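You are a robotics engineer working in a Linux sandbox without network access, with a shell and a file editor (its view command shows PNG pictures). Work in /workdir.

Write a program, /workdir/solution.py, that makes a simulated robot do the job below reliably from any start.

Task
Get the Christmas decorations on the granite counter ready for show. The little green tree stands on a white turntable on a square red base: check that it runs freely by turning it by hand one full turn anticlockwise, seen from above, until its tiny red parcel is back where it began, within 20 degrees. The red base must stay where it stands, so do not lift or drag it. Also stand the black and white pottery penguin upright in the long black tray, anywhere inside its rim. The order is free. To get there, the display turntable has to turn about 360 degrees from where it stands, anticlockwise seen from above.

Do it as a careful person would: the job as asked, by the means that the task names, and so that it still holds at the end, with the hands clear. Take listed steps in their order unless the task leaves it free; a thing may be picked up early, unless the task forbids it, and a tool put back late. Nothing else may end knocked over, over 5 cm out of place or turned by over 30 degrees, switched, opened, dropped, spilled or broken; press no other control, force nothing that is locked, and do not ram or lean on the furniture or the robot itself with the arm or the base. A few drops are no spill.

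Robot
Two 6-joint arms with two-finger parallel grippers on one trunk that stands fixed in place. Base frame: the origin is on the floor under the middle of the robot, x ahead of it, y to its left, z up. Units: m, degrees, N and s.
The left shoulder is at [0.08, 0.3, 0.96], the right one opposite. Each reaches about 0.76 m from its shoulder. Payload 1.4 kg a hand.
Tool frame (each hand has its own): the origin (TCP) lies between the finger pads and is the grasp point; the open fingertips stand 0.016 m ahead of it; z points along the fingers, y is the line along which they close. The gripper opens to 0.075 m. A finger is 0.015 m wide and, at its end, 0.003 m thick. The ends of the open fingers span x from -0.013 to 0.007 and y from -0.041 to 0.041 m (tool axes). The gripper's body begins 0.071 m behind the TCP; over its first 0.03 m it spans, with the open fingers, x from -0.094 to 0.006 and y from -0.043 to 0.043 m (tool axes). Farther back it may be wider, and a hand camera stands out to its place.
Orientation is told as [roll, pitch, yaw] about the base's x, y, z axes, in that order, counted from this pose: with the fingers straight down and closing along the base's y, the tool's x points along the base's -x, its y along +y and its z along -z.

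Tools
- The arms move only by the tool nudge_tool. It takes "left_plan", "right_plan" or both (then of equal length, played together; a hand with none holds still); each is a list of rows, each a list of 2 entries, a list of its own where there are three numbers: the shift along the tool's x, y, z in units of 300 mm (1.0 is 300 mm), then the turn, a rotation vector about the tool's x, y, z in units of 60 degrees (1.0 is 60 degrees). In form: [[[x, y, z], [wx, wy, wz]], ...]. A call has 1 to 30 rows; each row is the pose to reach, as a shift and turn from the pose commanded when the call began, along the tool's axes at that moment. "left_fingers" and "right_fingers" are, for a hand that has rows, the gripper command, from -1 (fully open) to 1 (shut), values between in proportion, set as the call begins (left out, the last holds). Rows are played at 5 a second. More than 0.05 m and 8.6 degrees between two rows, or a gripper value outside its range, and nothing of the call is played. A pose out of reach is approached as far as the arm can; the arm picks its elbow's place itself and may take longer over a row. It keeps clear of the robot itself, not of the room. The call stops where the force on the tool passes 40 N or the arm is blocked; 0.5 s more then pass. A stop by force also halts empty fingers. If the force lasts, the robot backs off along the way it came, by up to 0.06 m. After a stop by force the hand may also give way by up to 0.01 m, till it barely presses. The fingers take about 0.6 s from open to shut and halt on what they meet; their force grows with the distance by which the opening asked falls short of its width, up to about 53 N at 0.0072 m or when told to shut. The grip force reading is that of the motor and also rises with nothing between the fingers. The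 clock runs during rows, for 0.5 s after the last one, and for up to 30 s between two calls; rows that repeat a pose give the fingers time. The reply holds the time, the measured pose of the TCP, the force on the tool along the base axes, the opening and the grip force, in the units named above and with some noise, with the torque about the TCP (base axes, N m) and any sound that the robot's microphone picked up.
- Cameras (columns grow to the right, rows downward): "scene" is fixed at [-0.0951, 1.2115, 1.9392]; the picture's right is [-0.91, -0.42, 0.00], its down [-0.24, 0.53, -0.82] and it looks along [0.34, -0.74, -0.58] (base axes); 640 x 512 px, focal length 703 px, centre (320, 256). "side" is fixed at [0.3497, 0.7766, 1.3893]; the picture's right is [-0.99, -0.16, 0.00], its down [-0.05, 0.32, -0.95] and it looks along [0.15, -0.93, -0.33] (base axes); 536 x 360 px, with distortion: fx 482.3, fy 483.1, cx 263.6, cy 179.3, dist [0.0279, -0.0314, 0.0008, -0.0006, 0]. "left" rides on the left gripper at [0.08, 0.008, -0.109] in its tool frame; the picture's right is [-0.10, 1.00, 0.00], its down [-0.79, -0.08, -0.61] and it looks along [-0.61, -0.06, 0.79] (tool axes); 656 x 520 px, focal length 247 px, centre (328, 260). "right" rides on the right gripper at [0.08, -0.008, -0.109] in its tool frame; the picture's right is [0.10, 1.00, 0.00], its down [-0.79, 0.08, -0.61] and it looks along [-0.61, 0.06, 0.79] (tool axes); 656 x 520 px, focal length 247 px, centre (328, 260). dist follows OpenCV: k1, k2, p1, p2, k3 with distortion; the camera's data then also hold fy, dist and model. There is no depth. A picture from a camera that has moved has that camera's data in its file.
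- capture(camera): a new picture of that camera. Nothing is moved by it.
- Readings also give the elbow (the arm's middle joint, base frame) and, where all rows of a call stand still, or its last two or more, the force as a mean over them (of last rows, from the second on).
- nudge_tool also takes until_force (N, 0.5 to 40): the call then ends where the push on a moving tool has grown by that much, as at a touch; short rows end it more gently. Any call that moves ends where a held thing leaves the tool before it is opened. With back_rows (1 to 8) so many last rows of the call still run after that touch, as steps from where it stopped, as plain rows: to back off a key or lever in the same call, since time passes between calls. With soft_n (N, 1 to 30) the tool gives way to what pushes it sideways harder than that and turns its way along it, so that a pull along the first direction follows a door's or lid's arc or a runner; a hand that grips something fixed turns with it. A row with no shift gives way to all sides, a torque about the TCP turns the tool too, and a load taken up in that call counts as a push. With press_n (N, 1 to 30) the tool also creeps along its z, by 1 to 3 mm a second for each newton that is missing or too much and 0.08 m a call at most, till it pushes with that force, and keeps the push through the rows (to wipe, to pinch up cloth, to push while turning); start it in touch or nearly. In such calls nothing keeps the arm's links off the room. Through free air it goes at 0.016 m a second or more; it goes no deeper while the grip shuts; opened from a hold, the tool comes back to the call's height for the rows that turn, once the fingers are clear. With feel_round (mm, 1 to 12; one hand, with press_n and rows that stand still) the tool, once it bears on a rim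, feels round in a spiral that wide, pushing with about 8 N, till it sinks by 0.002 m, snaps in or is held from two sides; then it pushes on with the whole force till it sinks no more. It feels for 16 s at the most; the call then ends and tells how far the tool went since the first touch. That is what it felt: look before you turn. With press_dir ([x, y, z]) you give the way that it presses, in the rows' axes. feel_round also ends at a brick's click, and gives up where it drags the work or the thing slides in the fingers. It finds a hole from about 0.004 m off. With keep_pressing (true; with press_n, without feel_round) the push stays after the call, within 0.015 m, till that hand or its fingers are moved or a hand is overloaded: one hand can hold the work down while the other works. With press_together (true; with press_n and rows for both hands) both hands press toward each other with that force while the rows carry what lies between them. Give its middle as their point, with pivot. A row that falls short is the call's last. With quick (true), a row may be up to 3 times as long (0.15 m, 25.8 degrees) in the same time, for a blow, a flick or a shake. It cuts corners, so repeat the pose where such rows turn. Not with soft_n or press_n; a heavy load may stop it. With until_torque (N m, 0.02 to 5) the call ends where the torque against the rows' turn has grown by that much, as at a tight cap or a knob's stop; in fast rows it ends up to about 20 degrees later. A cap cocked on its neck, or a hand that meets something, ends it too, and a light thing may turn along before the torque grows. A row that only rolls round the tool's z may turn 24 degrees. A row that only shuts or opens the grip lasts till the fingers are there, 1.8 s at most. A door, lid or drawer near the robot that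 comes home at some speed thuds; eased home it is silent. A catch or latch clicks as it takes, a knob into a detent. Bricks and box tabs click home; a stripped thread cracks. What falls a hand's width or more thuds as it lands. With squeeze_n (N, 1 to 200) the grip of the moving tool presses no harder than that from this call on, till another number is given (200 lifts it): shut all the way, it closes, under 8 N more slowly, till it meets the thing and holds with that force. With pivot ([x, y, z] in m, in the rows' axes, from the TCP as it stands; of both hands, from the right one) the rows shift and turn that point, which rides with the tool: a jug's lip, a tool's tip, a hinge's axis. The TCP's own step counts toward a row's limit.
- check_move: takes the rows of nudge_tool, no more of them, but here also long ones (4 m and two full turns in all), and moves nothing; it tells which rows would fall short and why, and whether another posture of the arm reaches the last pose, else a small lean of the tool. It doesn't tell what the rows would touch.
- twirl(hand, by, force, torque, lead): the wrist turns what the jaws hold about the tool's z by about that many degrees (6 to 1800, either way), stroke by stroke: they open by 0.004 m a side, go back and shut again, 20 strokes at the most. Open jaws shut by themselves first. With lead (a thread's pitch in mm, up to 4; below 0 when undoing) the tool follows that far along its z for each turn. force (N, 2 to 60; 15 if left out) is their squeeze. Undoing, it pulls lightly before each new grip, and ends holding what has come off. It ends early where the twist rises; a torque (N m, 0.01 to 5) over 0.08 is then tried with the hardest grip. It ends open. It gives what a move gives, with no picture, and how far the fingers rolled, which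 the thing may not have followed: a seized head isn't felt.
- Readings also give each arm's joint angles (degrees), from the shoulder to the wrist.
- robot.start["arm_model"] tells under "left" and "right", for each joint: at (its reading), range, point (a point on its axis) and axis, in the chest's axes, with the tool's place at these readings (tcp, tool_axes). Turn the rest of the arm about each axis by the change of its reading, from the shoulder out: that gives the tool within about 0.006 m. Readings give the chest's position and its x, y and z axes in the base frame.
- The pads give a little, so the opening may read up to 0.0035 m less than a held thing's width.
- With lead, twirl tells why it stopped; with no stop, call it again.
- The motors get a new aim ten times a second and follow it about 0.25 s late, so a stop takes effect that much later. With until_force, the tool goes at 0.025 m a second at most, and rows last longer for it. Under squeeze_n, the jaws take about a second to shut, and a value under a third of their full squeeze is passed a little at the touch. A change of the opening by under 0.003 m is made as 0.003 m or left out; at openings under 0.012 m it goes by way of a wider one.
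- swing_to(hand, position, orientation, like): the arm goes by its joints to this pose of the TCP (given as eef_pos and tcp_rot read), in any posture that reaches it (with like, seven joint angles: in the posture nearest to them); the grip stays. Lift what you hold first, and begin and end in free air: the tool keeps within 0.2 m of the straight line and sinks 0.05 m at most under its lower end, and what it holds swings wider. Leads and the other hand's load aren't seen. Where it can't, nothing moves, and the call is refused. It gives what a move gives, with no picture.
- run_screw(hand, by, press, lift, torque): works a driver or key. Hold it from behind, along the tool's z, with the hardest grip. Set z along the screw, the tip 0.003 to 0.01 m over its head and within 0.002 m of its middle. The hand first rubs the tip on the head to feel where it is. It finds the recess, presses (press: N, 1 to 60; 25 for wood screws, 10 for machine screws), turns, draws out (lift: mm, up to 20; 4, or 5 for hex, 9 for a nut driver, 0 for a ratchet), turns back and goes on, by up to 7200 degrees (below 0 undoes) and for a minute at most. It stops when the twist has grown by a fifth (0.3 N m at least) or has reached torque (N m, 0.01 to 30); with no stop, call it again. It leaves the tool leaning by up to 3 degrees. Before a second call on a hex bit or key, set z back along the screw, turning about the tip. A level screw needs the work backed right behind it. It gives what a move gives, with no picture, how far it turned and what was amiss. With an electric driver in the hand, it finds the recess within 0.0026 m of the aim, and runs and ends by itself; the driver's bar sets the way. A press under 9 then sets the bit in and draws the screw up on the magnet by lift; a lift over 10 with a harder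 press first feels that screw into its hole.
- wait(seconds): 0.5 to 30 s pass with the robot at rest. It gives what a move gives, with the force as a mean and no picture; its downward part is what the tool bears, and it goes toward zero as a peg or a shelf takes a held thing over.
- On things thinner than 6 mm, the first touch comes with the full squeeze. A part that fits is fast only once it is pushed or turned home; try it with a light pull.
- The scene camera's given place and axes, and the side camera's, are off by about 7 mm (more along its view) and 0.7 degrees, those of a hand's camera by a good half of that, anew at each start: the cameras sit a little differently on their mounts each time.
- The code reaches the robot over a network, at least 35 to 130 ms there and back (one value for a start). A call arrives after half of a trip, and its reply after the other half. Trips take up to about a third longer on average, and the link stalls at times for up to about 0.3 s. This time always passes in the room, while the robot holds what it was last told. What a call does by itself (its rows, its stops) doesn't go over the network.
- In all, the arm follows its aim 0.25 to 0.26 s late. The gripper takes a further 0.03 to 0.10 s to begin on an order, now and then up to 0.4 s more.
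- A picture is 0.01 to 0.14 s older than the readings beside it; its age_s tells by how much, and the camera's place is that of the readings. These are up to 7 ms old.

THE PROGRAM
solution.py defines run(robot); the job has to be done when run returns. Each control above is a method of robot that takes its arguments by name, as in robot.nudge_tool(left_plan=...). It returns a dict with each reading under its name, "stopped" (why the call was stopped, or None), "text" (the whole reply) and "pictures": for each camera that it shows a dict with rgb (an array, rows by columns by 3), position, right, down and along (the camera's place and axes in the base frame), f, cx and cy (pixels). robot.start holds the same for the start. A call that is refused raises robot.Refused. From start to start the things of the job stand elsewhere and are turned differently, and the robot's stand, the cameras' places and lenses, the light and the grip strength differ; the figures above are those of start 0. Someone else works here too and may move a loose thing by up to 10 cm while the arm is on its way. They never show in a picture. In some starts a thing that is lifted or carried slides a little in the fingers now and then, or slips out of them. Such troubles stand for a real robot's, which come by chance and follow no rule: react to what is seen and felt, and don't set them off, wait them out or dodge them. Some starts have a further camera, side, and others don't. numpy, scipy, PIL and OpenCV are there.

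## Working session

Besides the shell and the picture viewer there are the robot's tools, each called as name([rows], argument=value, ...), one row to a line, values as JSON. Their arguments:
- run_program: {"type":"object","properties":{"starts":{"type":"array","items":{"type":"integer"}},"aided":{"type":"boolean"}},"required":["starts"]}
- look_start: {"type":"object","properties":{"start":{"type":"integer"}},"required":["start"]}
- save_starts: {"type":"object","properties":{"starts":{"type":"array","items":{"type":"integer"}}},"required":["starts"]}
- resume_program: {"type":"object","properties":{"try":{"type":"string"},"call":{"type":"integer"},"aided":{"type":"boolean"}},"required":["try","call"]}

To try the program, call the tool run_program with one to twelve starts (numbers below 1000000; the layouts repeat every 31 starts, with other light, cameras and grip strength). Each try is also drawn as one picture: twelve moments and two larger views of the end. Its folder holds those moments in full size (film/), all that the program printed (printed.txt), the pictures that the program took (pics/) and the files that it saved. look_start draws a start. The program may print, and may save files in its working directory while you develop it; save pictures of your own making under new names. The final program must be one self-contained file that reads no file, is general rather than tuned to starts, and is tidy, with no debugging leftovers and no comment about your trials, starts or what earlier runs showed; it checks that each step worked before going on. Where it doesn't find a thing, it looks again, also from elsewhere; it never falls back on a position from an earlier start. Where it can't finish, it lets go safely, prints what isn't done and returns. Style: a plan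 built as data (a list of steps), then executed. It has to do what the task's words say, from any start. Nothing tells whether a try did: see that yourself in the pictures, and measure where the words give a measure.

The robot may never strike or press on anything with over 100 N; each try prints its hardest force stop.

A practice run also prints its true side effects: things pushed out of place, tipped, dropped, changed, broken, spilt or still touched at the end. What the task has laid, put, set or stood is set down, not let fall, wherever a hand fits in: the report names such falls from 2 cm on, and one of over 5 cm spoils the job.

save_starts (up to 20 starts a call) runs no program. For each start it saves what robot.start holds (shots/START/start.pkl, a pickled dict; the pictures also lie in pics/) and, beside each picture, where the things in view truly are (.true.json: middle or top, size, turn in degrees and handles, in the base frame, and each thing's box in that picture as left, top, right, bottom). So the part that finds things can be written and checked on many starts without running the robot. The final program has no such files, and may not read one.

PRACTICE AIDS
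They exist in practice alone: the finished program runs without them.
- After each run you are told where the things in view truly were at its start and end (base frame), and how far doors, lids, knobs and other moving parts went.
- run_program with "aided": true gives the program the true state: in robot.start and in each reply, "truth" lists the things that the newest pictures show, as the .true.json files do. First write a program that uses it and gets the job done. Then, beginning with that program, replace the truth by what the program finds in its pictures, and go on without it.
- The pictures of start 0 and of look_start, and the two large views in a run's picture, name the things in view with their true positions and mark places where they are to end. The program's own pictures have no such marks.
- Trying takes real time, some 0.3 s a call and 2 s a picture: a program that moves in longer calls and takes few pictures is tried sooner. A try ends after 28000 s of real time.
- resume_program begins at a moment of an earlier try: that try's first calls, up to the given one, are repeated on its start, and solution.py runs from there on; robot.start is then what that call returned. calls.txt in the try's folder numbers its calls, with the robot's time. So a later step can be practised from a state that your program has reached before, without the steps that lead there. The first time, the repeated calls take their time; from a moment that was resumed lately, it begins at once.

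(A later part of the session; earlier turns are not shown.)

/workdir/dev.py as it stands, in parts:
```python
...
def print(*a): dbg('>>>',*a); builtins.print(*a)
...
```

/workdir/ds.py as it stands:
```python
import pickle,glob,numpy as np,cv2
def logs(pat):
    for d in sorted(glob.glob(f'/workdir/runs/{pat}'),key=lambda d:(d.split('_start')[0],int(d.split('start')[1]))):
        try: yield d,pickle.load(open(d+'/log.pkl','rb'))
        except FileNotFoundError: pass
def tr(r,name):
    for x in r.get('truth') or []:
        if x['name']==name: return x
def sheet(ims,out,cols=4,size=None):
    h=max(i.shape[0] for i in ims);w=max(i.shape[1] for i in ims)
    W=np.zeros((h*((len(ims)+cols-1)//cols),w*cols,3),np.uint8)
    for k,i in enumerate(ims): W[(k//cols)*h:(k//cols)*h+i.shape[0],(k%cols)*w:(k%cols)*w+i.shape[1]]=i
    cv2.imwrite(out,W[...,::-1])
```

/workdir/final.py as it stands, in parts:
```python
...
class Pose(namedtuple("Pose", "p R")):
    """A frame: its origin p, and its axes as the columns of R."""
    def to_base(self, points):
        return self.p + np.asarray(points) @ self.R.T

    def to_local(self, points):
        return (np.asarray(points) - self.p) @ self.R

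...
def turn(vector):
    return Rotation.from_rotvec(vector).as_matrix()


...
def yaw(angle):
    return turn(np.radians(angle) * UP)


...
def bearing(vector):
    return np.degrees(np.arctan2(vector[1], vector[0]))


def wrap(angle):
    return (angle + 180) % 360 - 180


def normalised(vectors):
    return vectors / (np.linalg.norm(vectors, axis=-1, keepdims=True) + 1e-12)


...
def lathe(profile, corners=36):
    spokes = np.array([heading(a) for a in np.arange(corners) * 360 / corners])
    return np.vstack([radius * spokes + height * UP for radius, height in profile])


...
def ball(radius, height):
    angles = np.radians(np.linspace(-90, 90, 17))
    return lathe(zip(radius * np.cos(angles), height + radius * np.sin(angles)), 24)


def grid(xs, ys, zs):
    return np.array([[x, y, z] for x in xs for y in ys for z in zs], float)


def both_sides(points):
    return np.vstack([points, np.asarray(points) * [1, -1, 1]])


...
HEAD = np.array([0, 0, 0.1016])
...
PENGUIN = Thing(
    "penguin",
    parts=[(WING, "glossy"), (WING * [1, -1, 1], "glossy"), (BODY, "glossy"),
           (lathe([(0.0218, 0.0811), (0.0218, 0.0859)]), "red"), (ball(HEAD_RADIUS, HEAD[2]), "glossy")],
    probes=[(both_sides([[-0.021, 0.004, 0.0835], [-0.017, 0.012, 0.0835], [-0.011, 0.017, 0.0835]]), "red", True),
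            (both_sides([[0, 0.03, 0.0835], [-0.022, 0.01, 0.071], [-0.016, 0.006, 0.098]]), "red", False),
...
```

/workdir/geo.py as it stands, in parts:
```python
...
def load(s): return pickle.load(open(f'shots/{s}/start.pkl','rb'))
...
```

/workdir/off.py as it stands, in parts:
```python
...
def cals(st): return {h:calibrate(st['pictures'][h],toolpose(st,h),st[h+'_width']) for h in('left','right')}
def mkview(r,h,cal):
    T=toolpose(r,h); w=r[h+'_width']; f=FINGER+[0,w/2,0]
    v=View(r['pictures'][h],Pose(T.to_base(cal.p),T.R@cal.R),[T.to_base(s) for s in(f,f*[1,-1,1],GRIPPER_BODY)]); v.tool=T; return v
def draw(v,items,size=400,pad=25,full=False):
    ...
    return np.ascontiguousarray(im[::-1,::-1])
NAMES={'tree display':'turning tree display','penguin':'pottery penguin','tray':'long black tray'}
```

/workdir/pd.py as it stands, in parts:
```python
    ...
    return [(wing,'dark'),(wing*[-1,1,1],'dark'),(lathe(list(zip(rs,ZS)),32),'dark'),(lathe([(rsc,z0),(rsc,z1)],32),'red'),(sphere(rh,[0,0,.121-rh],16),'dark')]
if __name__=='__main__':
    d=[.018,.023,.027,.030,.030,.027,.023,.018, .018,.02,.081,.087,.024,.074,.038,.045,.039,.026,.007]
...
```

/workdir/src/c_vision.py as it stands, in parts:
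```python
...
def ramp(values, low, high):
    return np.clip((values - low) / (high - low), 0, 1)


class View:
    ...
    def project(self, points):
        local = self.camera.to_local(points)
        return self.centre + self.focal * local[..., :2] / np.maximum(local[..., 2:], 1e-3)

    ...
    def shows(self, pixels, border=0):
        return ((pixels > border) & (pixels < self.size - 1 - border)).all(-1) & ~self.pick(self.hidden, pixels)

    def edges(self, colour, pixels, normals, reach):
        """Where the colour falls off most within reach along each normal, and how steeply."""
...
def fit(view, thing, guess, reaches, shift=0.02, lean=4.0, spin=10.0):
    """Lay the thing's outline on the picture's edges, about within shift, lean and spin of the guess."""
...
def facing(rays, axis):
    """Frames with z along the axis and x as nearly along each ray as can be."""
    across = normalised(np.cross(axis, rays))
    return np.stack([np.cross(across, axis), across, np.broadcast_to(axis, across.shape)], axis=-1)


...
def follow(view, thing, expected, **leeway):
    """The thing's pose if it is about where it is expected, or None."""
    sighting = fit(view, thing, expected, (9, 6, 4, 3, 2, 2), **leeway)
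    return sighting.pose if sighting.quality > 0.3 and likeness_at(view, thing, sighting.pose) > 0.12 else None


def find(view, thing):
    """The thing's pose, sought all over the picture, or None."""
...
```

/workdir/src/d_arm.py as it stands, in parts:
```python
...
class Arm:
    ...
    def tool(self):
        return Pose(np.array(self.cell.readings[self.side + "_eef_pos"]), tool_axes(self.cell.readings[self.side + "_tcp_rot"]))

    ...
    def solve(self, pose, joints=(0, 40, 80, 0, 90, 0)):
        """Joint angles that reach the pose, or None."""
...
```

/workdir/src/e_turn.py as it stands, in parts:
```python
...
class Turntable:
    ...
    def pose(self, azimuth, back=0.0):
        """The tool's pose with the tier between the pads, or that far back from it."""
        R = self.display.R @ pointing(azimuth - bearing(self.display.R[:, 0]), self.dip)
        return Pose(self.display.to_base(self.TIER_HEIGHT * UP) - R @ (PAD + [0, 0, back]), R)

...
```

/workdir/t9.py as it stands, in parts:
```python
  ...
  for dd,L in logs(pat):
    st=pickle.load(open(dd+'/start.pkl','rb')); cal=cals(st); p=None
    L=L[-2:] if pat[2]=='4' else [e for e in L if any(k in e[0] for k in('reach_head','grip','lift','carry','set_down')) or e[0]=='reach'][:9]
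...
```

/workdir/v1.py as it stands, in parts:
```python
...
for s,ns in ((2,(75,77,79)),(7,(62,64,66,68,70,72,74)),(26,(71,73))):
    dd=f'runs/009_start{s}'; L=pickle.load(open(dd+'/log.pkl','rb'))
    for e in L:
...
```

View /workdir/pics/v1.png

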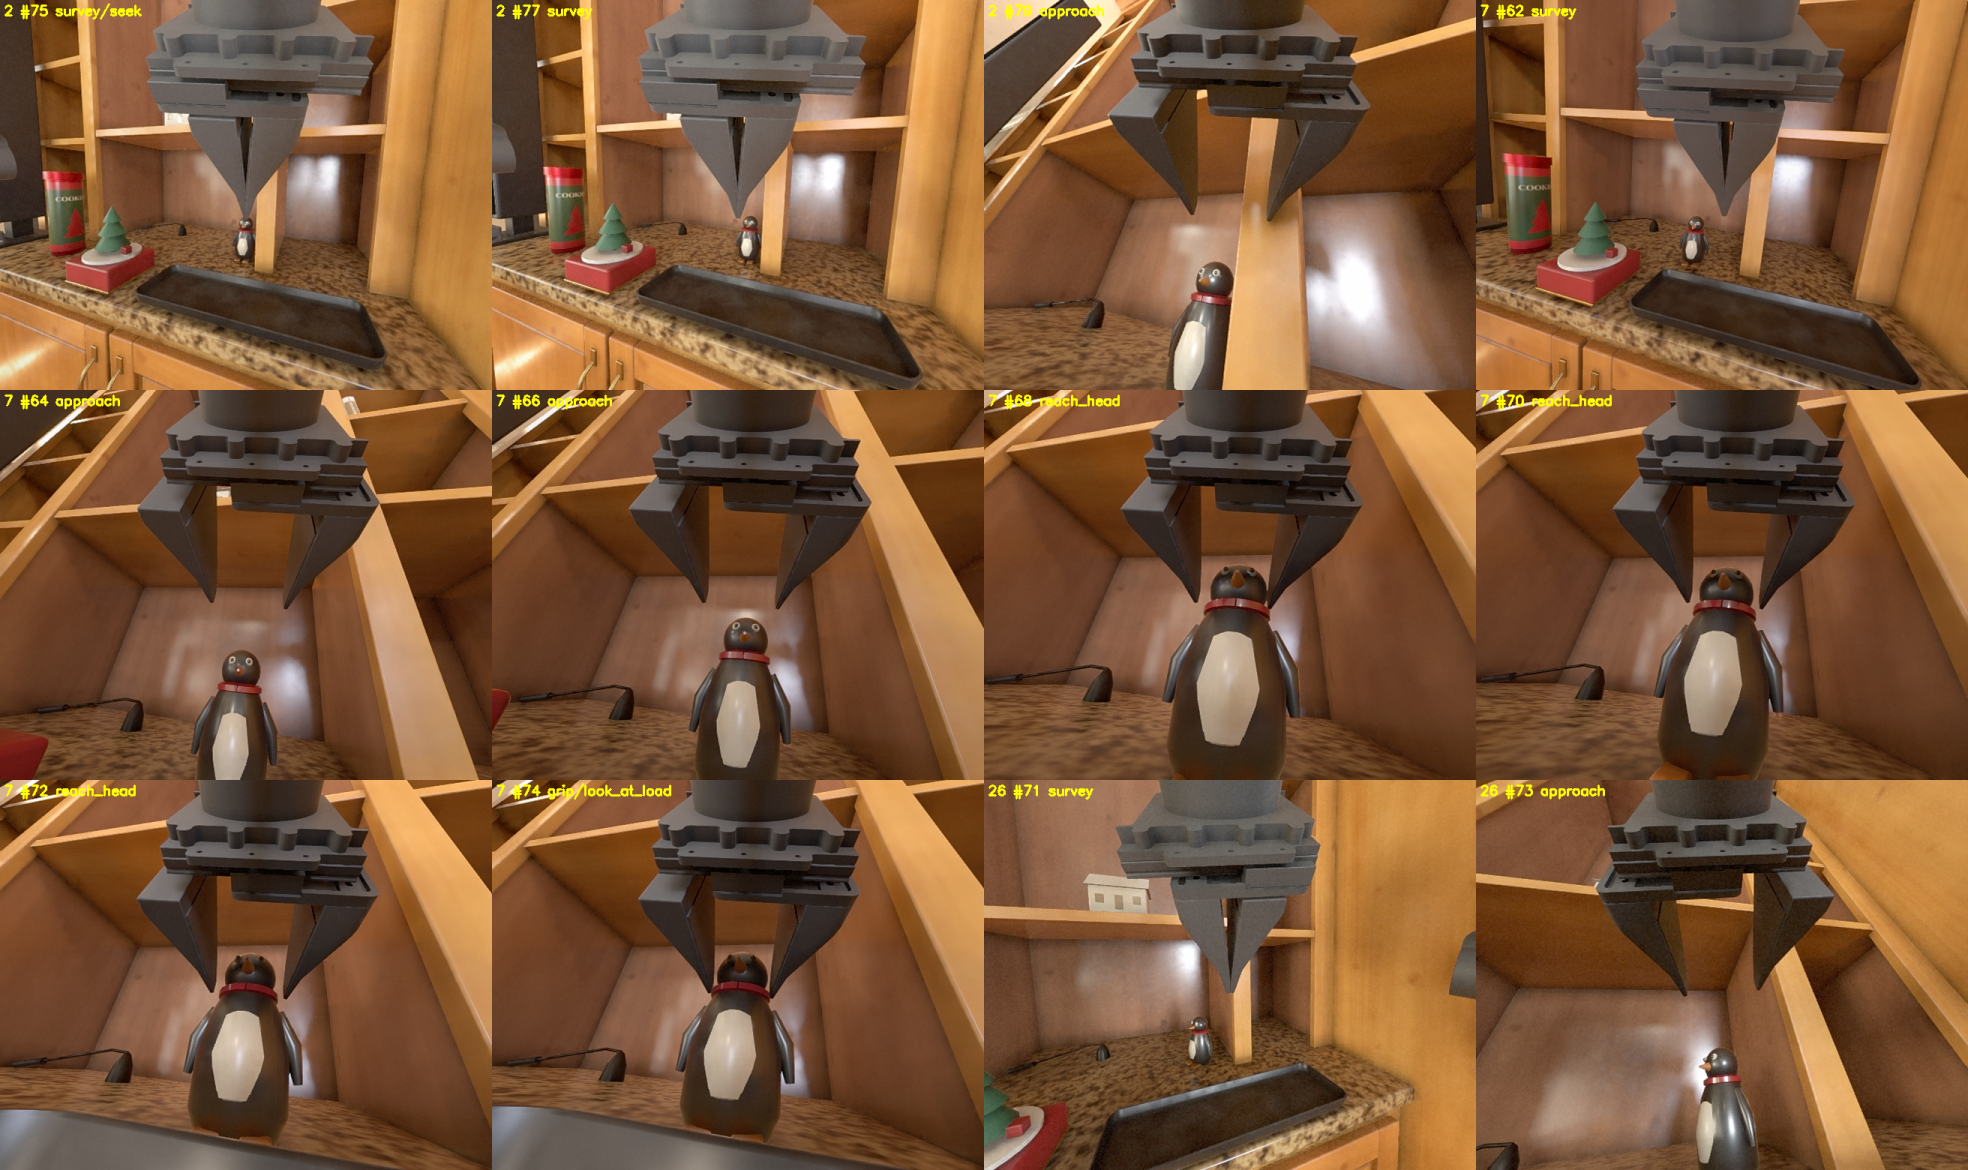

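```bash
cd /workdir && cat > v2.py <<'E'
from off import *
ims=[]
for dd,ns in (('009_start7',(68,70)),('009_start26',(73,)),('009_start2',(79,)),('008_start11',(58,)),('008_start16',(74,))):
    dd='runs/'+dd; L=pickle.load(open(dd+'/log.pkl','rb')); cal=cals(pickle.load(open(dd+'/start.pkl','rb')))
    for e in L:
        if e[3] in ns:
            v=mkview(e[2],e[1],cal[e[1]]); print(tr(e[2],'pottery penguin'))
            sl=np.s_[0:330,190:470]
            r,g,b=cv2.split(cv2.GaussianBlur(v.rgb,(0,0),.7)); lr,lg,lb=np.log([r+10,g+10,b+10])
            G=lambda a,lo,hi:np.repeat((255*ramp(a,lo,hi))[sl][::-1,::-1,None],3,2).astype(np.uint8)
            ims.append(np.vstack([(255*(v.rgb/255)**.7)[sl][::-1,::-1].astype(np.uint8),G(v.contrasts['glossy'],0,70),G(lr-lb,1.0,0),G(lr-lg,.6,0)]))
sheet(ims,'pics/v2.png',6)
E
python v2.py
```

```text
{'name': 'pottery penguin', 'centre': [0.751, -0.069, 0.994], 'size': [0.082, 0.067, 0.121], 'yaw': -84.0, 'tilt': 0, 'foot_top_z': [0.934, 1.055]}
{'name': 'pottery penguin', 'centre': [0.75, -0.069, 0.994], 'size': [0.082, 0.067, 0.121], 'yaw': -86.0, 'tilt': 0, 'foot_top_z': [0.934, 1.055]}
{'name': 'pottery penguin', 'centre': [0.785, 0.036, 0.994], 'size': [0.082, 0.067, 0.121], 'yaw': -151.0, 'tilt': 0, 'foot_top_z': [0.934, 1.055]}
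{'name': 'pottery penguin', 'centre': [0.746, -0.049, 0.994], 'size': [0.082, 0.067, 0.121], 'yaw': -90.0, 'tilt': 0, 'foot_top_z': [0.934, 1.055]}
{'name': 'pottery penguin', 'centre': [0.673, -0.154, 0.994], 'size': [0.082, 0.067, 0.121], 'yaw': -163.0, 'tilt': 0, 'foot_top_z': [0.934, 1.055]}
{'name': 'pottery penguin', 'centre': [0.661, 0.182, 0.994], 'size': [0.082, 0.067, 0.121], 'yaw': -7.0, 'tilt': 0, 'foot_top_z': [0.934, 1.055]}
```

View /workdir/pics/v2.png

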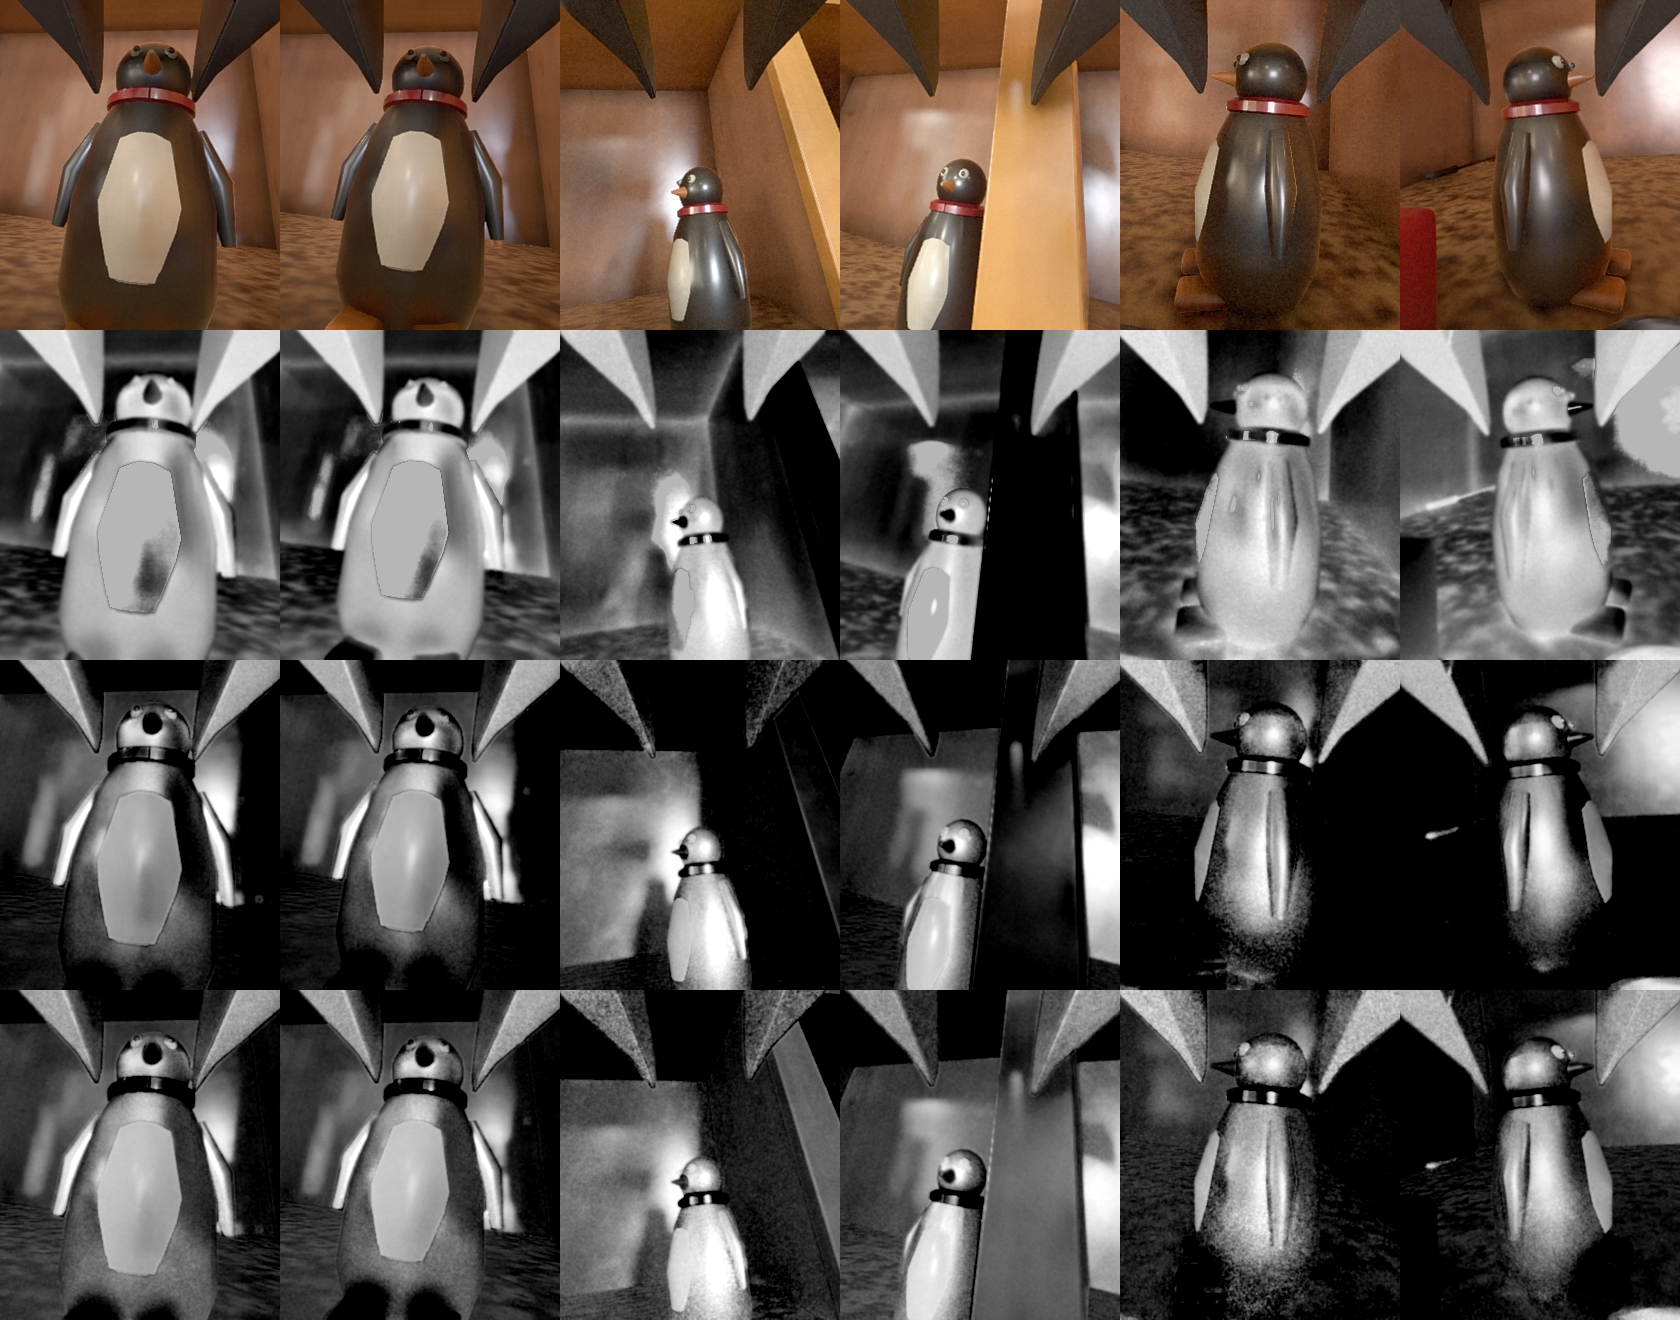

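```bash
cd /workdir && cat > v3.py <<'E'
from off import *
ims=[]
for dd,ns in (('009_start7',(64,66,68,70,72)),('009_start26',(73,)),('008_start11',(56,58,)),('008_start16',(72,74,)),('008_start7',(56,58))):
    dd='runs/'+dd; L=pickle.load(open(dd+'/log.pkl','rb')); cal=cals(pickle.load(open(dd+'/start.pkl','rb'))); p=None
    for e in L:
        if e[3] in ns:
            v=mkview(e[2],e[1],cal[e[1]]); q=(p and follow(v,PENGUIN,p)) or find(v,PENGUIN); p=q
            im=draw(v,[(PENGUIN,p)],size=480,pad=20)
            s=f"{dd[5:]} {e[3]} q{fit(v,PENGUIN,p,(2,)).quality:.2f} yaw {bearing(p.R[:,0]):.0f} T {tr(e[2],'pottery penguin')['yaw']}"; print(s,p.p,v.tool.to_local(p.to_base(HEAD)))
            cv2.putText(im,s,(3,14),0,.5,(255,255,0)); ims.append(im)
sheet(ims,'pics/v3.png',4)
E
python v3.py
```

```text
009_start7 64 q0.75 yaw 178 T -84.0 [ 0.7528 -0.0608  0.94  ] [0.0298 0.0048 0.1103]
009_start7 66 q0.43 yaw 177 T -84.0 [ 0.7571 -0.0638  0.9387] [ 0.0137 -0.0061  0.0629]
009_start7 68 q0.38 yaw 177 T -84.0 [ 0.7574 -0.0645  0.9393] [ 0.0005 -0.0034  0.0024]
009_start7 70 q0.44 yaw 60 T -86.0 [ 0.7337 -0.076   0.9343] [ 0.0045 -0.0012  0.0017]
009_start7 72 q0.36 yaw 58 T -86.0 [ 0.7336 -0.0771  0.9322] [-0.0026 -0.0006  0.0069]
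009_start26 73 q0.63 yaw 29 T -151.0 [0.8235 0.0349 0.9176] [ 0.0248 -0.0005  0.1694]
008_start11 56 q0.62 yaw 52 T -163.0 [ 0.6753 -0.1608  0.9319] [ 0.0058 -0.002   0.0682]
008_start11 58 q0.53 yaw 57 T -163.0 [ 0.6731 -0.1605  0.9335] [-0.0032 -0.0048  0.0053]
008_start16 72 q0.76 yaw 147 T -7.0 [0.6618 0.1883 0.9347] [ 0.0134 -0.0016  0.0671]
008_start16 74 q0.65 yaw 143 T -7.0 [0.6603 0.1856 0.9356] [-0.0034  0.0042  0.0052]
008_start7 56 q0.76 yaw -15 T -98.0 [ 0.733  -0.161   0.9382] [ 0.009  -0.0061  0.0617]
008_start7 58 q0.50 yaw -13 T -98.0 [ 0.7335 -0.162   0.9386] [ 0.0024 -0.0033  0.0034]
```

View /workdir/pics/v3.png

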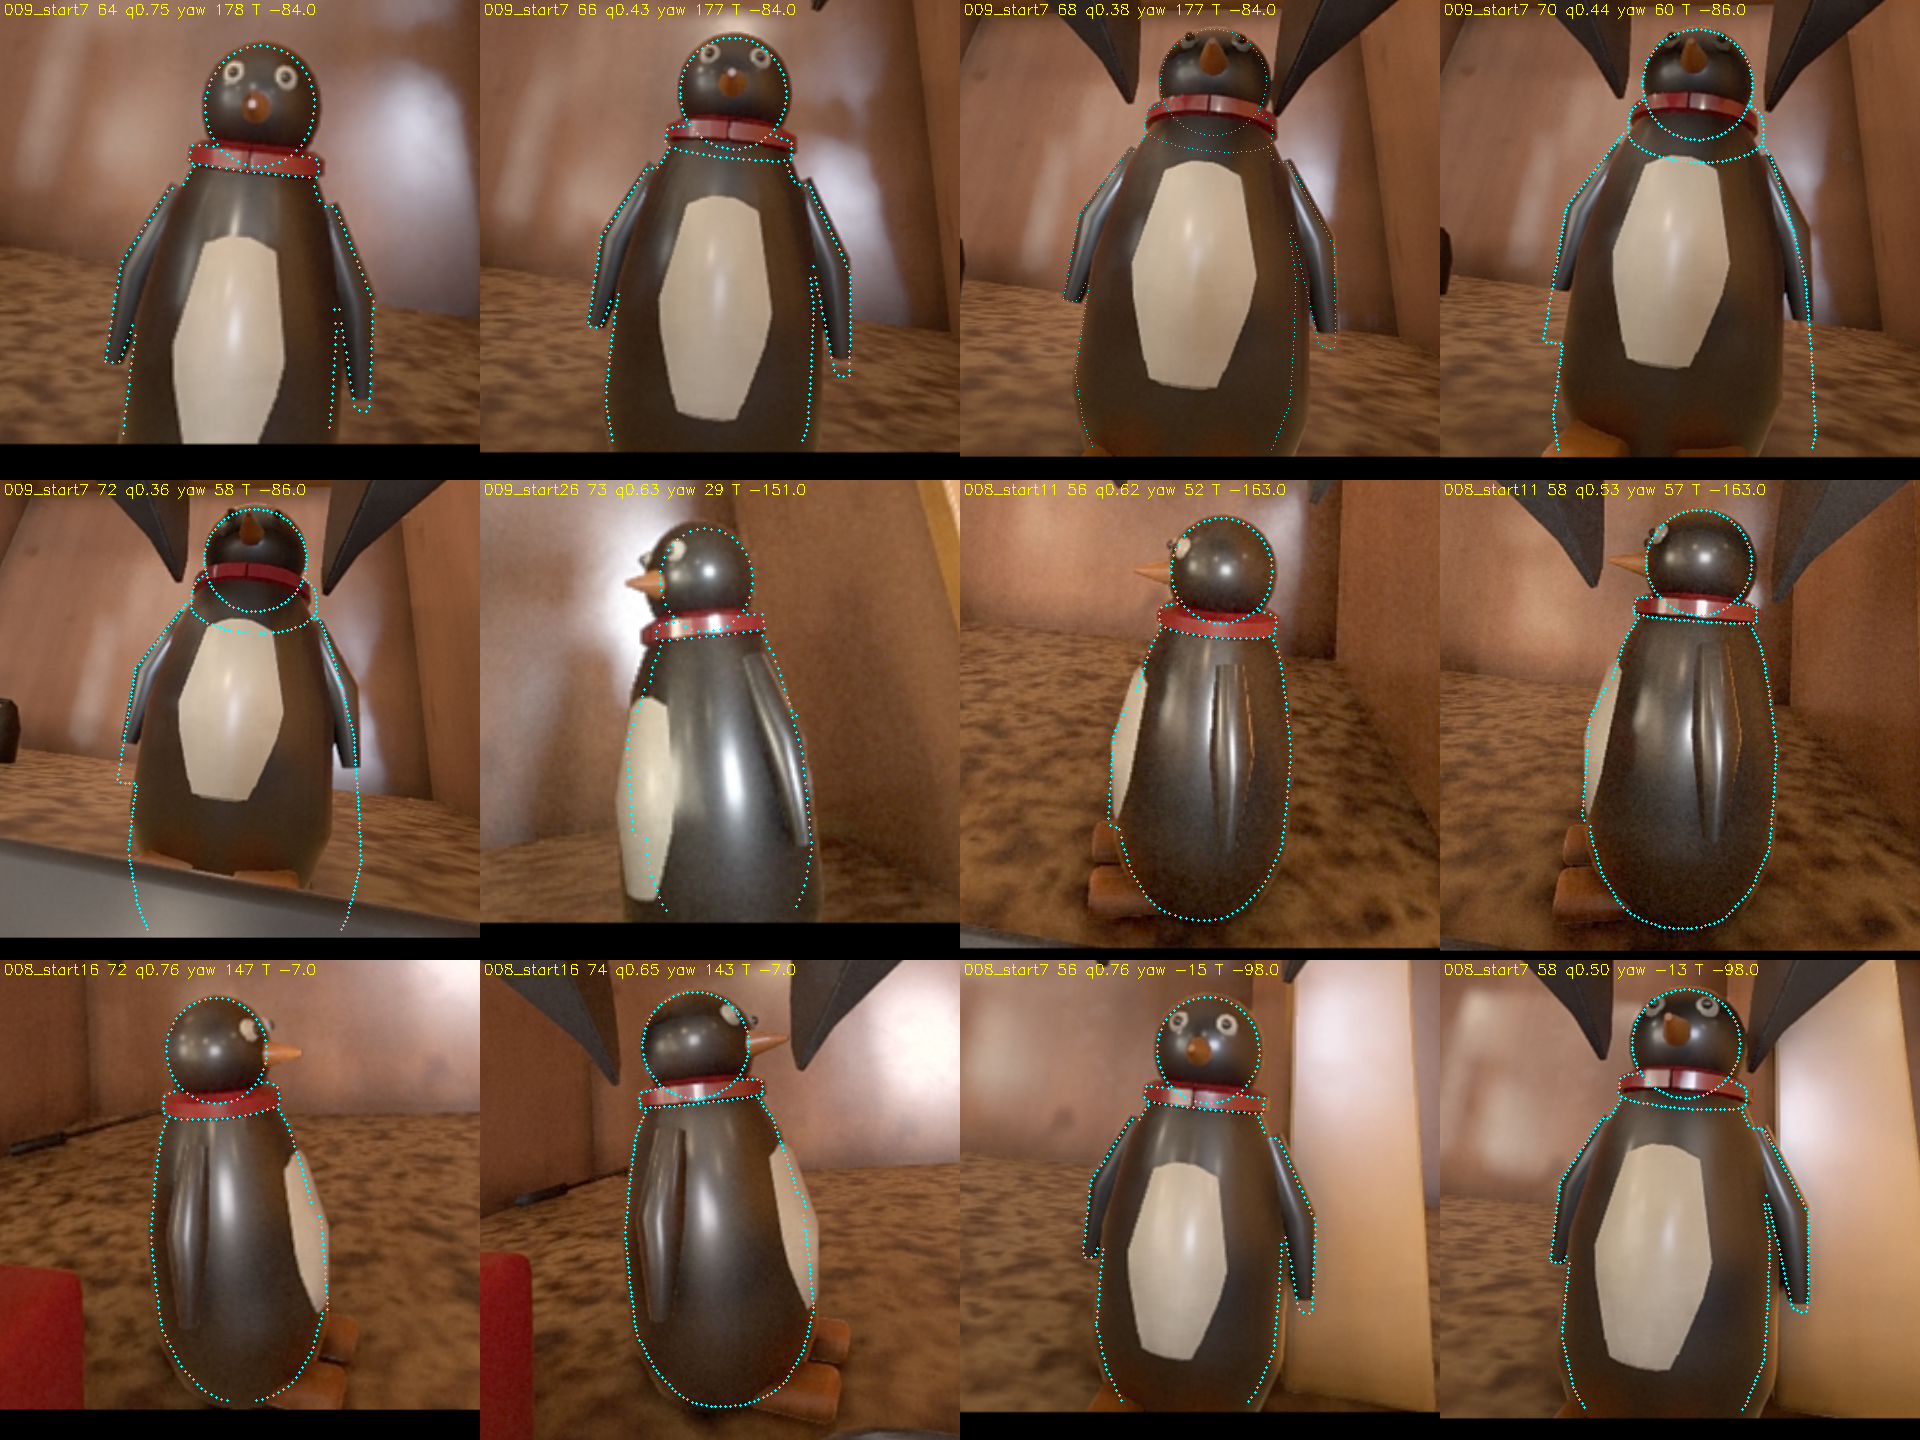

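```bash
cd /workdir && cat > v4.py <<'E'
# collect close views of the penguin with a rough pose and the true yaw
from off import *
out=[]
for pat in ('004_*','005_*','006_*','008_*','009_*'):
  for dd,L in logs(pat):
    st=pickle.load(open(dd+'/start.pkl','rb')); cal=cals(st); p=None; last=None
    L=L[8:] if pat[2]=='4' else [e for e in L if any(k in e[0] for k in('reach','approach','grip','lift','carry','set_down','survey','check')) and 'tree' not in e[0]]
    n=0
    for e in L:
        T=tr(e[2],'pottery penguin')
        if T is None or T['tilt']>5: continue
        v=mkview(e[2],e[1],cal[e[1]])
        if last is not None and np.linalg.norm(v.tool.p-last)<.008: continue
        last=v.tool.p; q=find(v,PENGUIN)
        if q is None or np.linalg.norm(q.p[:2]-T['centre'][:2])>.05: continue
        out.append(dict(tag=f"{dd.split('/')[-1]}#{e[3]}",step=e[0],r={k:e[2][k] for k in e[2] if k!='pictures'},pic=e[2]['pictures'][e[1]],h=e[1],cal=tuple(cal[e[1]]),pose=tuple(q),T=T,d=np.linalg.norm(q.to_base([0,0,.06])-v.camera.p),rel=wrap(T['yaw']-90-bearing(v.camera.p-q.p))))
        n+=1
        if n>9: break
pickle.dump(out,open('pviews.pkl','wb'))
print(len(out)); print(sorted(round(o['rel']) for o in out if o['d']<.26)); print(np.histogram([o['d'] for o in out],np.arange(.1,.6,.05))[0])
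E
time python v4.py
```

```text
161
[-137, -135, -135, -107, -106, -105, -105, -104, -103, -91, -90, -88, -87, -87, -87, -87, -86, -86, -86, -84, -81, -78, -78, -77, -77, -76, -76, -75, -75, -75, -75, -74, -74, -60, -48, -40, -40, -40, -40, -40, -39, -39, -39, -39, -39, -38, -38, -37, -37, -29, -29, -24, -24, -21, -13, -13, -11, -10, -8, -8, -6, -6, -4, -3, 1, 44, 58, 63, 63, 64, 80, 95, 96, 96, 115, 117, 122, 129, 152]
[29 16 28 23  0 14  7 20 16]
real	1m45.967s
user	1m43.953s
sys	0m1.871s
```

```bash
cd /workdir && cat > v5.py <<'E'
from off import *
V=pickle.load(open('pviews.pkl','rb'))
def vw(o): return mkview(dict(o['r'],pictures={o['h']:o['pic']}),o['h'],Pose(*o['cal']))
def rectify(o):
    v=vw(o); p=Pose(*o['pose']); F=Pose(p.p,facing(normalised((p.p-v.camera.p)*[1,1,0])[None],p.R[:,2])[0])
    k=.0002; y=-(np.arange(500)-250)*k; z=.13-np.arange(720)*k
    X=F.to_base(np.stack(np.broadcast_arrays(0,y[None,:],z[:,None]),-1)); uv=v.project(X).astype(np.float32)
    im=cv2.remap(v.rgb,uv[...,0],uv[...,1],cv2.INTER_CUBIC); im=(255*(np.clip(im,0,255)/255)**.6).astype(np.uint8)
    for a in range(0,500,50):
        for b in range(0,720,50): cv2.circle(im,(a,b),1,(0,255,255),-1)
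    for b in range(0,720,50): cv2.putText(im,str(130-b//5),(2,b+4),0,.4,(0,255,255))
    e=F.to_local(v.camera.p); cv2.putText(im,f"{o['tag']} rel {o['rel']:.0f} cam {e[0]:.3f} {e[2]:.3f}",(30,714),0,.5,(255,255,0)); return im
if __name__=='__main__':
    pick=[]
    for want in (-4,-88,96,152):
        c=[o for o in V if o['d']<.25]; pick.append(min(c,key=lambda o:abs(o['rel']-want)+200*abs(o['d']-.17)))
    sheet([rectify(o) for o in pick],'pics/v5.png',4)
E
python v5.py
```

```text
(no output)
```

View /workdir/pics/v5.png

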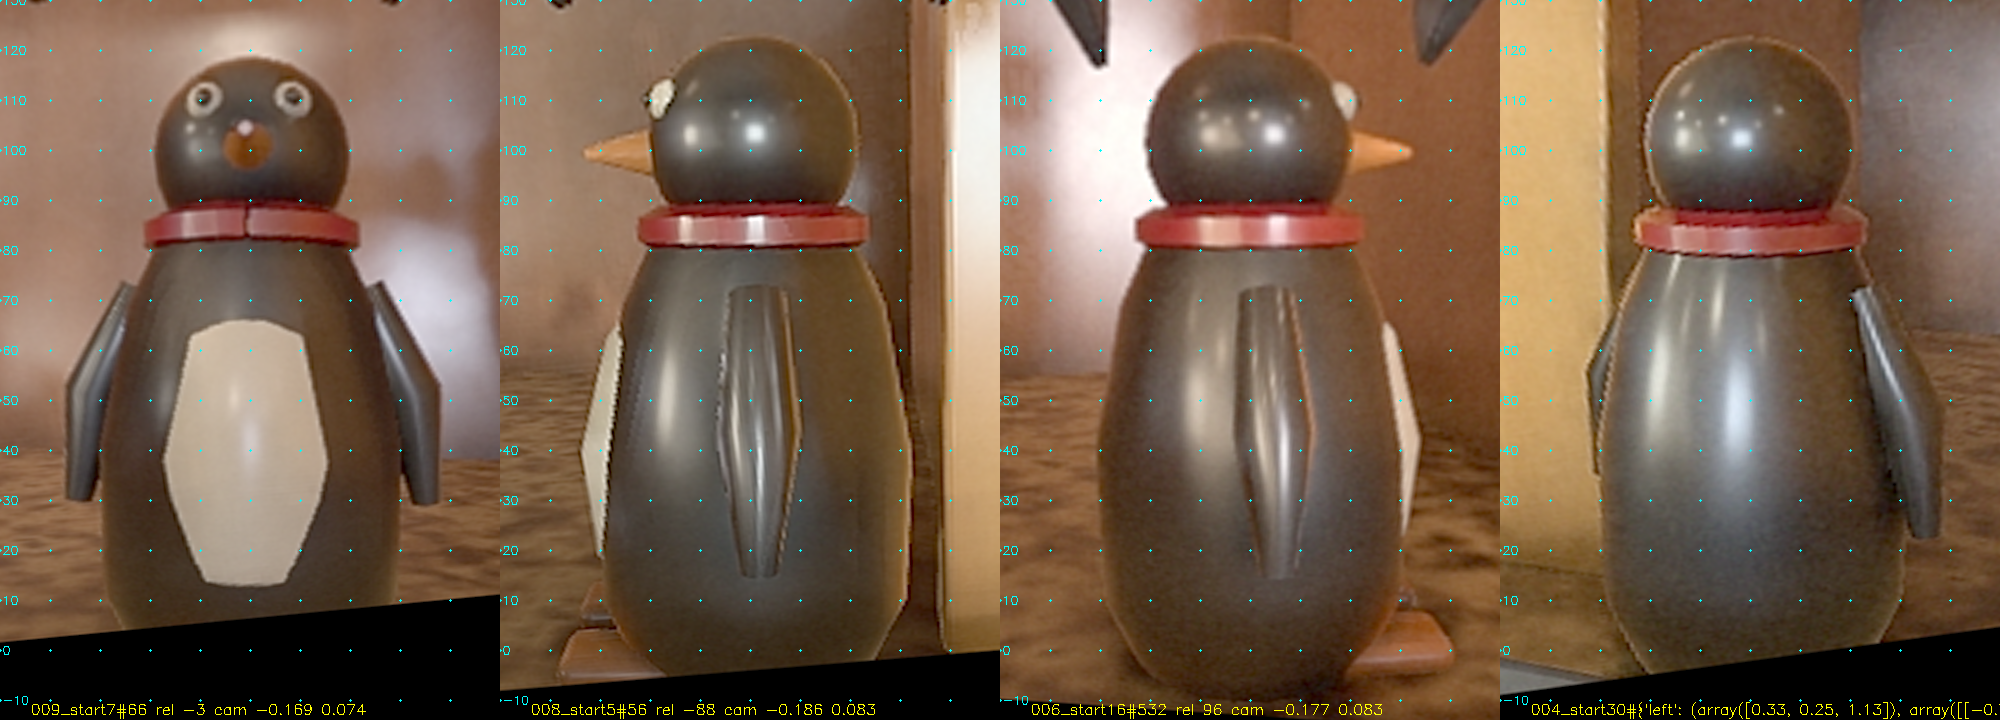

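```bash
cd /workdir && cat > v6.py <<'E'
from off import *
from v5 import V,vw
import off
names='b0 b1 b2 b3 b4 b5 b6 hr sr s0 s1 ex0 ey0 ez0 ex1 ey1 ez1 ex2 ey2 ez2 rx0 rz0 rx1 rz1 rx2 rz2 wy0 wz0 wa0 wb0 wy1 wz1 wa1 wb1 wy2 wz2 wa2 wb2 wx'.split()
d0=np.array([21,27,30,31,29,25.5,19.5,20.7,23,81.5,86.5, 23,10.4,65, 27.5,15,43, 29,7.7,23, 25.5,66,34,42,31,22, 27,73,4.5,2, 37,51,7,3.5, 37.5,29,3.5,2.5, 0])*1e-3
def parts(d):
    g=dict(zip(names,d)); G=lambda *k:[g[x] for x in k]
    body=lathe(zip(d[:7],[0,.008,.02,.04,.055,.068,.083]))
    wing=np.vstack([lathe([(1,0)],8)*[g[f'wa{i}'],g[f'wb{i}'],0]+[g['wx'],g[f'wy{i}'],g[f'wz{i}']] for i in range(3)])
    belly=both_sides([G(f'ex{i}',f'ey{i}',f'ez{i}') for i in range(3)]+[[g[f'rx{i}'],.003,g[f'rz{i}']] for i in range(3)])
    ring=lathe([(g['sr'],g['s0']),(g['sr'],g['s1']),(.017,g['s1'])],24).reshape(3,24,3)
    scarf=[(ring[:,np.arange(k,k+4)%24].reshape(-1,3),'red') for k in range(0,24,3)]
    beak=np.vstack([grid([.02],[-.004,.004],[.0955,.1035]),[[.033,0,.0995]]]); foot=grid([.018,.036],[.004,.02],[0,.008])
    return [(body,'glossy'),(ball(g['hr'],.121-g['hr']),'glossy'),(wing,'glossy'),(wing*[1,-1,1],'glossy'),(belly,'white'),(beak,None),(foot,None),(foot*[1,-1,1],None)]+scarf
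def outline2(view,P,pose):
    eye=pose.to_local(view.camera.p); order_=np.argsort([round(p.mean(0)[:2]@eye[:2],6) for p,_ in P],kind='stable')
    labels=np.full(view.size[::-1],-1,np.int8); hulls=[]; cols=[P[j][1] for j in order_]
    for k,j in enumerate(order_):
        pixels=np.clip(view.project(pose.to_base(P[j][0])),-3000,3000); order=cv2.convexHull(pixels.astype(np.float32),returnPoints=False)[:,0]
        cv2.fillConvexPoly(labels,np.round(pixels[order]*16).astype(np.int32),k,shift=4); hulls.append((j,order,pixels[order]))
    for k,(j,order,corners) in enumerate(hulls):
        colour=cols[k]
        if colour is None: continue
        sides=np.roll(corners,-1,0)-corners; lengths=np.linalg.norm(sides,axis=1)+1e-9; starts=np.r_[0,np.cumsum(lengths)]; marks=np.arange(1.5,starts[-1],3.)
        side=np.searchsorted(starts,marks,'right')-1; share=((marks-starts[side])/lengths[side])[:,None]
        i0,i1=order[side],np.roll(order,-1)[side]; samples=P[j][0][i0]*(1-share)+P[j][0][i1]*share; pixels=view.project(pose.to_base(samples))
        normals=normalised(sides[side])[:,::-1]*[1,-1]; normals*=np.sign(((pixels-corners.mean(0))*normals).sum(1))[:,None]
        beyond=view.pick(labels,pixels+2*normals); alike=[i for i,c in enumerate(cols) if c==colour]
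        keep=view.shows(pixels,4)&(view.pick(labels,pixels-1.5*normals)==k)&(beyond<k)&~np.isin(beyond,alike)
        if keep.any(): yield colour,j,i0[keep],i1[keep],share[keep],samples[keep],normals[keep]
def _outline(view,thing,pose):
    for c,j,_,_,_,s,n in outline2(view,thing.parts,pose): yield c,s,n
off.outline=_outline; fit.__globals__['outline']=_outline
if __name__=='__main__':
    W=[o for o in V if o['d']<.3]; views=[vw(o) for o in W]; d=d0.copy()
    poses=[]
    for o,v in zip(W,views):
        p=Pose(*o['pose']); th=PENGUIN._replace(parts=parts(d)); best=None
        for k in (.88,.94,1,1.06):
            h=p.to_base(HEAD); g=Pose(v.camera.p+(h-v.camera.p)*k-HEAD,yaw(o['T']['yaw']-90))
            s=fit(v,th,g,(9,6,4,3,2,2),spin=3,lean=3)
            if best is None or s.quality>best.quality: best=s
        poses.append(best.pose)
    for it,reach in enumerate((4,3,3,2,2,2)):
        P=parts(d); dP=[parts(d+1e-5*e) for e in np.eye(len(d))]; H=np.diag(np.full(len(d),.003**-2)); b=-(d-d0)/.003**2; Q=[]
        for n,(o,v) in enumerate(zip(W,views)):
            s=fit(v,PENGUIN._replace(parts=P),Pose(poses[n].p,poses[n].R),(reach,2),spin=2,lean=2); p=poses[n]=s.pose; Q.append(s.quality)
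            if s.quality<.45: continue
            Js=[];Jp=[];E=[];Wt=[]
            for c,j,i0,i1,sh,smp,nr in outline2(v,P,p):
                px=v.project(p.to_base(smp)); t,k=v.edges(c,px,nr,reach); e=((px-t)*nr).sum(1)
                Js.append(np.stack([((v.project(p.to_base(D[j][0][i0]*(1-sh)+D[j][0][i1]*sh))-px)*nr).sum(1)/1e-5 for D in dP],1))
                Jp.append(np.stack([((v.project(Pose(p.p+x[:3],p.R@turn(x[3:])).to_base(smp))-px)*nr).sum(1)/1e-6 for x in 1e-6*np.eye(6)],1))
                E.append(e); Wt.append((k>6)/(1+(e/(.3*reach))**2))
            Js,Jp,E,Wt=map(np.concatenate,(Js,Jp,E,Wt))
            A=Jp.T@(Wt[:,None]*Jp)+np.diag(np.r_[[.02]*3,[.03]*3]**-2.); B=Js.T@(Wt[:,None]*Jp)
            H+=Js.T@(Wt[:,None]*Js)-B@np.linalg.solve(A,B.T); b-=Js.T@(Wt*E)-B@np.linalg.solve(A,Jp.T@(Wt*E))
        d=d+np.linalg.solve(H,b); print(it,np.percentile(Q,[0,10,50,90]).round(2))
    print(dict(zip(names,(d*1000).round(1).tolist())))
    pickle.dump((d,[tuple(p) for p in poses]),open('pmodel.pkl','wb'))
    th=PENGUIN._replace(parts=parts(d)); ims=[]
    for n in list(np.argsort(Q)[:4])+list(np.argsort([o['d'] for o in W])[:40:5]):
        im=draw(views[n],[(th,poses[n])],size=480,pad=20); cv2.putText(im,f"{W[n]['tag'][:16]} q{Q[n]:.2f}",(3,14),0,.5,(255,255,0)); ims.append(im)
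    sheet(ims,'pics/v6.png',4)
E
time python v6.py
```

```text
0 [0.33 0.54 0.66 0.78]
1 [0.38 0.63 0.77 0.89]
2 [0.47 0.65 0.8  0.91]
3 [0.55 0.68 0.83 0.92]
4 [0.57 0.69 0.84 0.93]
5 [0.54 0.7  0.84 0.93]
{'b0': 22.5, 'b1': 27.8, 'b2': 29.5, 'b3': 30.3, 'b4': 27.8, 'b5': 25.4, 'b6': 18.9, 'hr': 20.2, 'sr': 22.4, 's0': 81.0, 's1': 88.1, 'ex0': 25.2, 'ey0': 10.2, 'ez0': 62.6, 'ex1': 27.6, 'ey1': 15.0, 'ez1': 38.7, 'ex2': 29.3, 'ey2': 7.9, 'ez2': 20.4, 'rx0': 27.9, 'rz0': 65.6, 'rx1': 33.8, 'rz1': 40.3, 'rx2': 30.5, 'rz2': 19.3, 'wy0': 25.8, 'wz0': 73.5, 'wa0': 2.7, 'wb0': 2.0, 'wy1': 38.0, 'wz1': 51.2, 'wa1': 3.3, 'wb1': 1.3, 'wy2': 36.5, 'wz2': 28.0, 'wa2': 2.7, 'wb2': 2.9, 'wx': 0.0}
real	0m45.508s
user	0m42.235s
sys	0m3.427s
```

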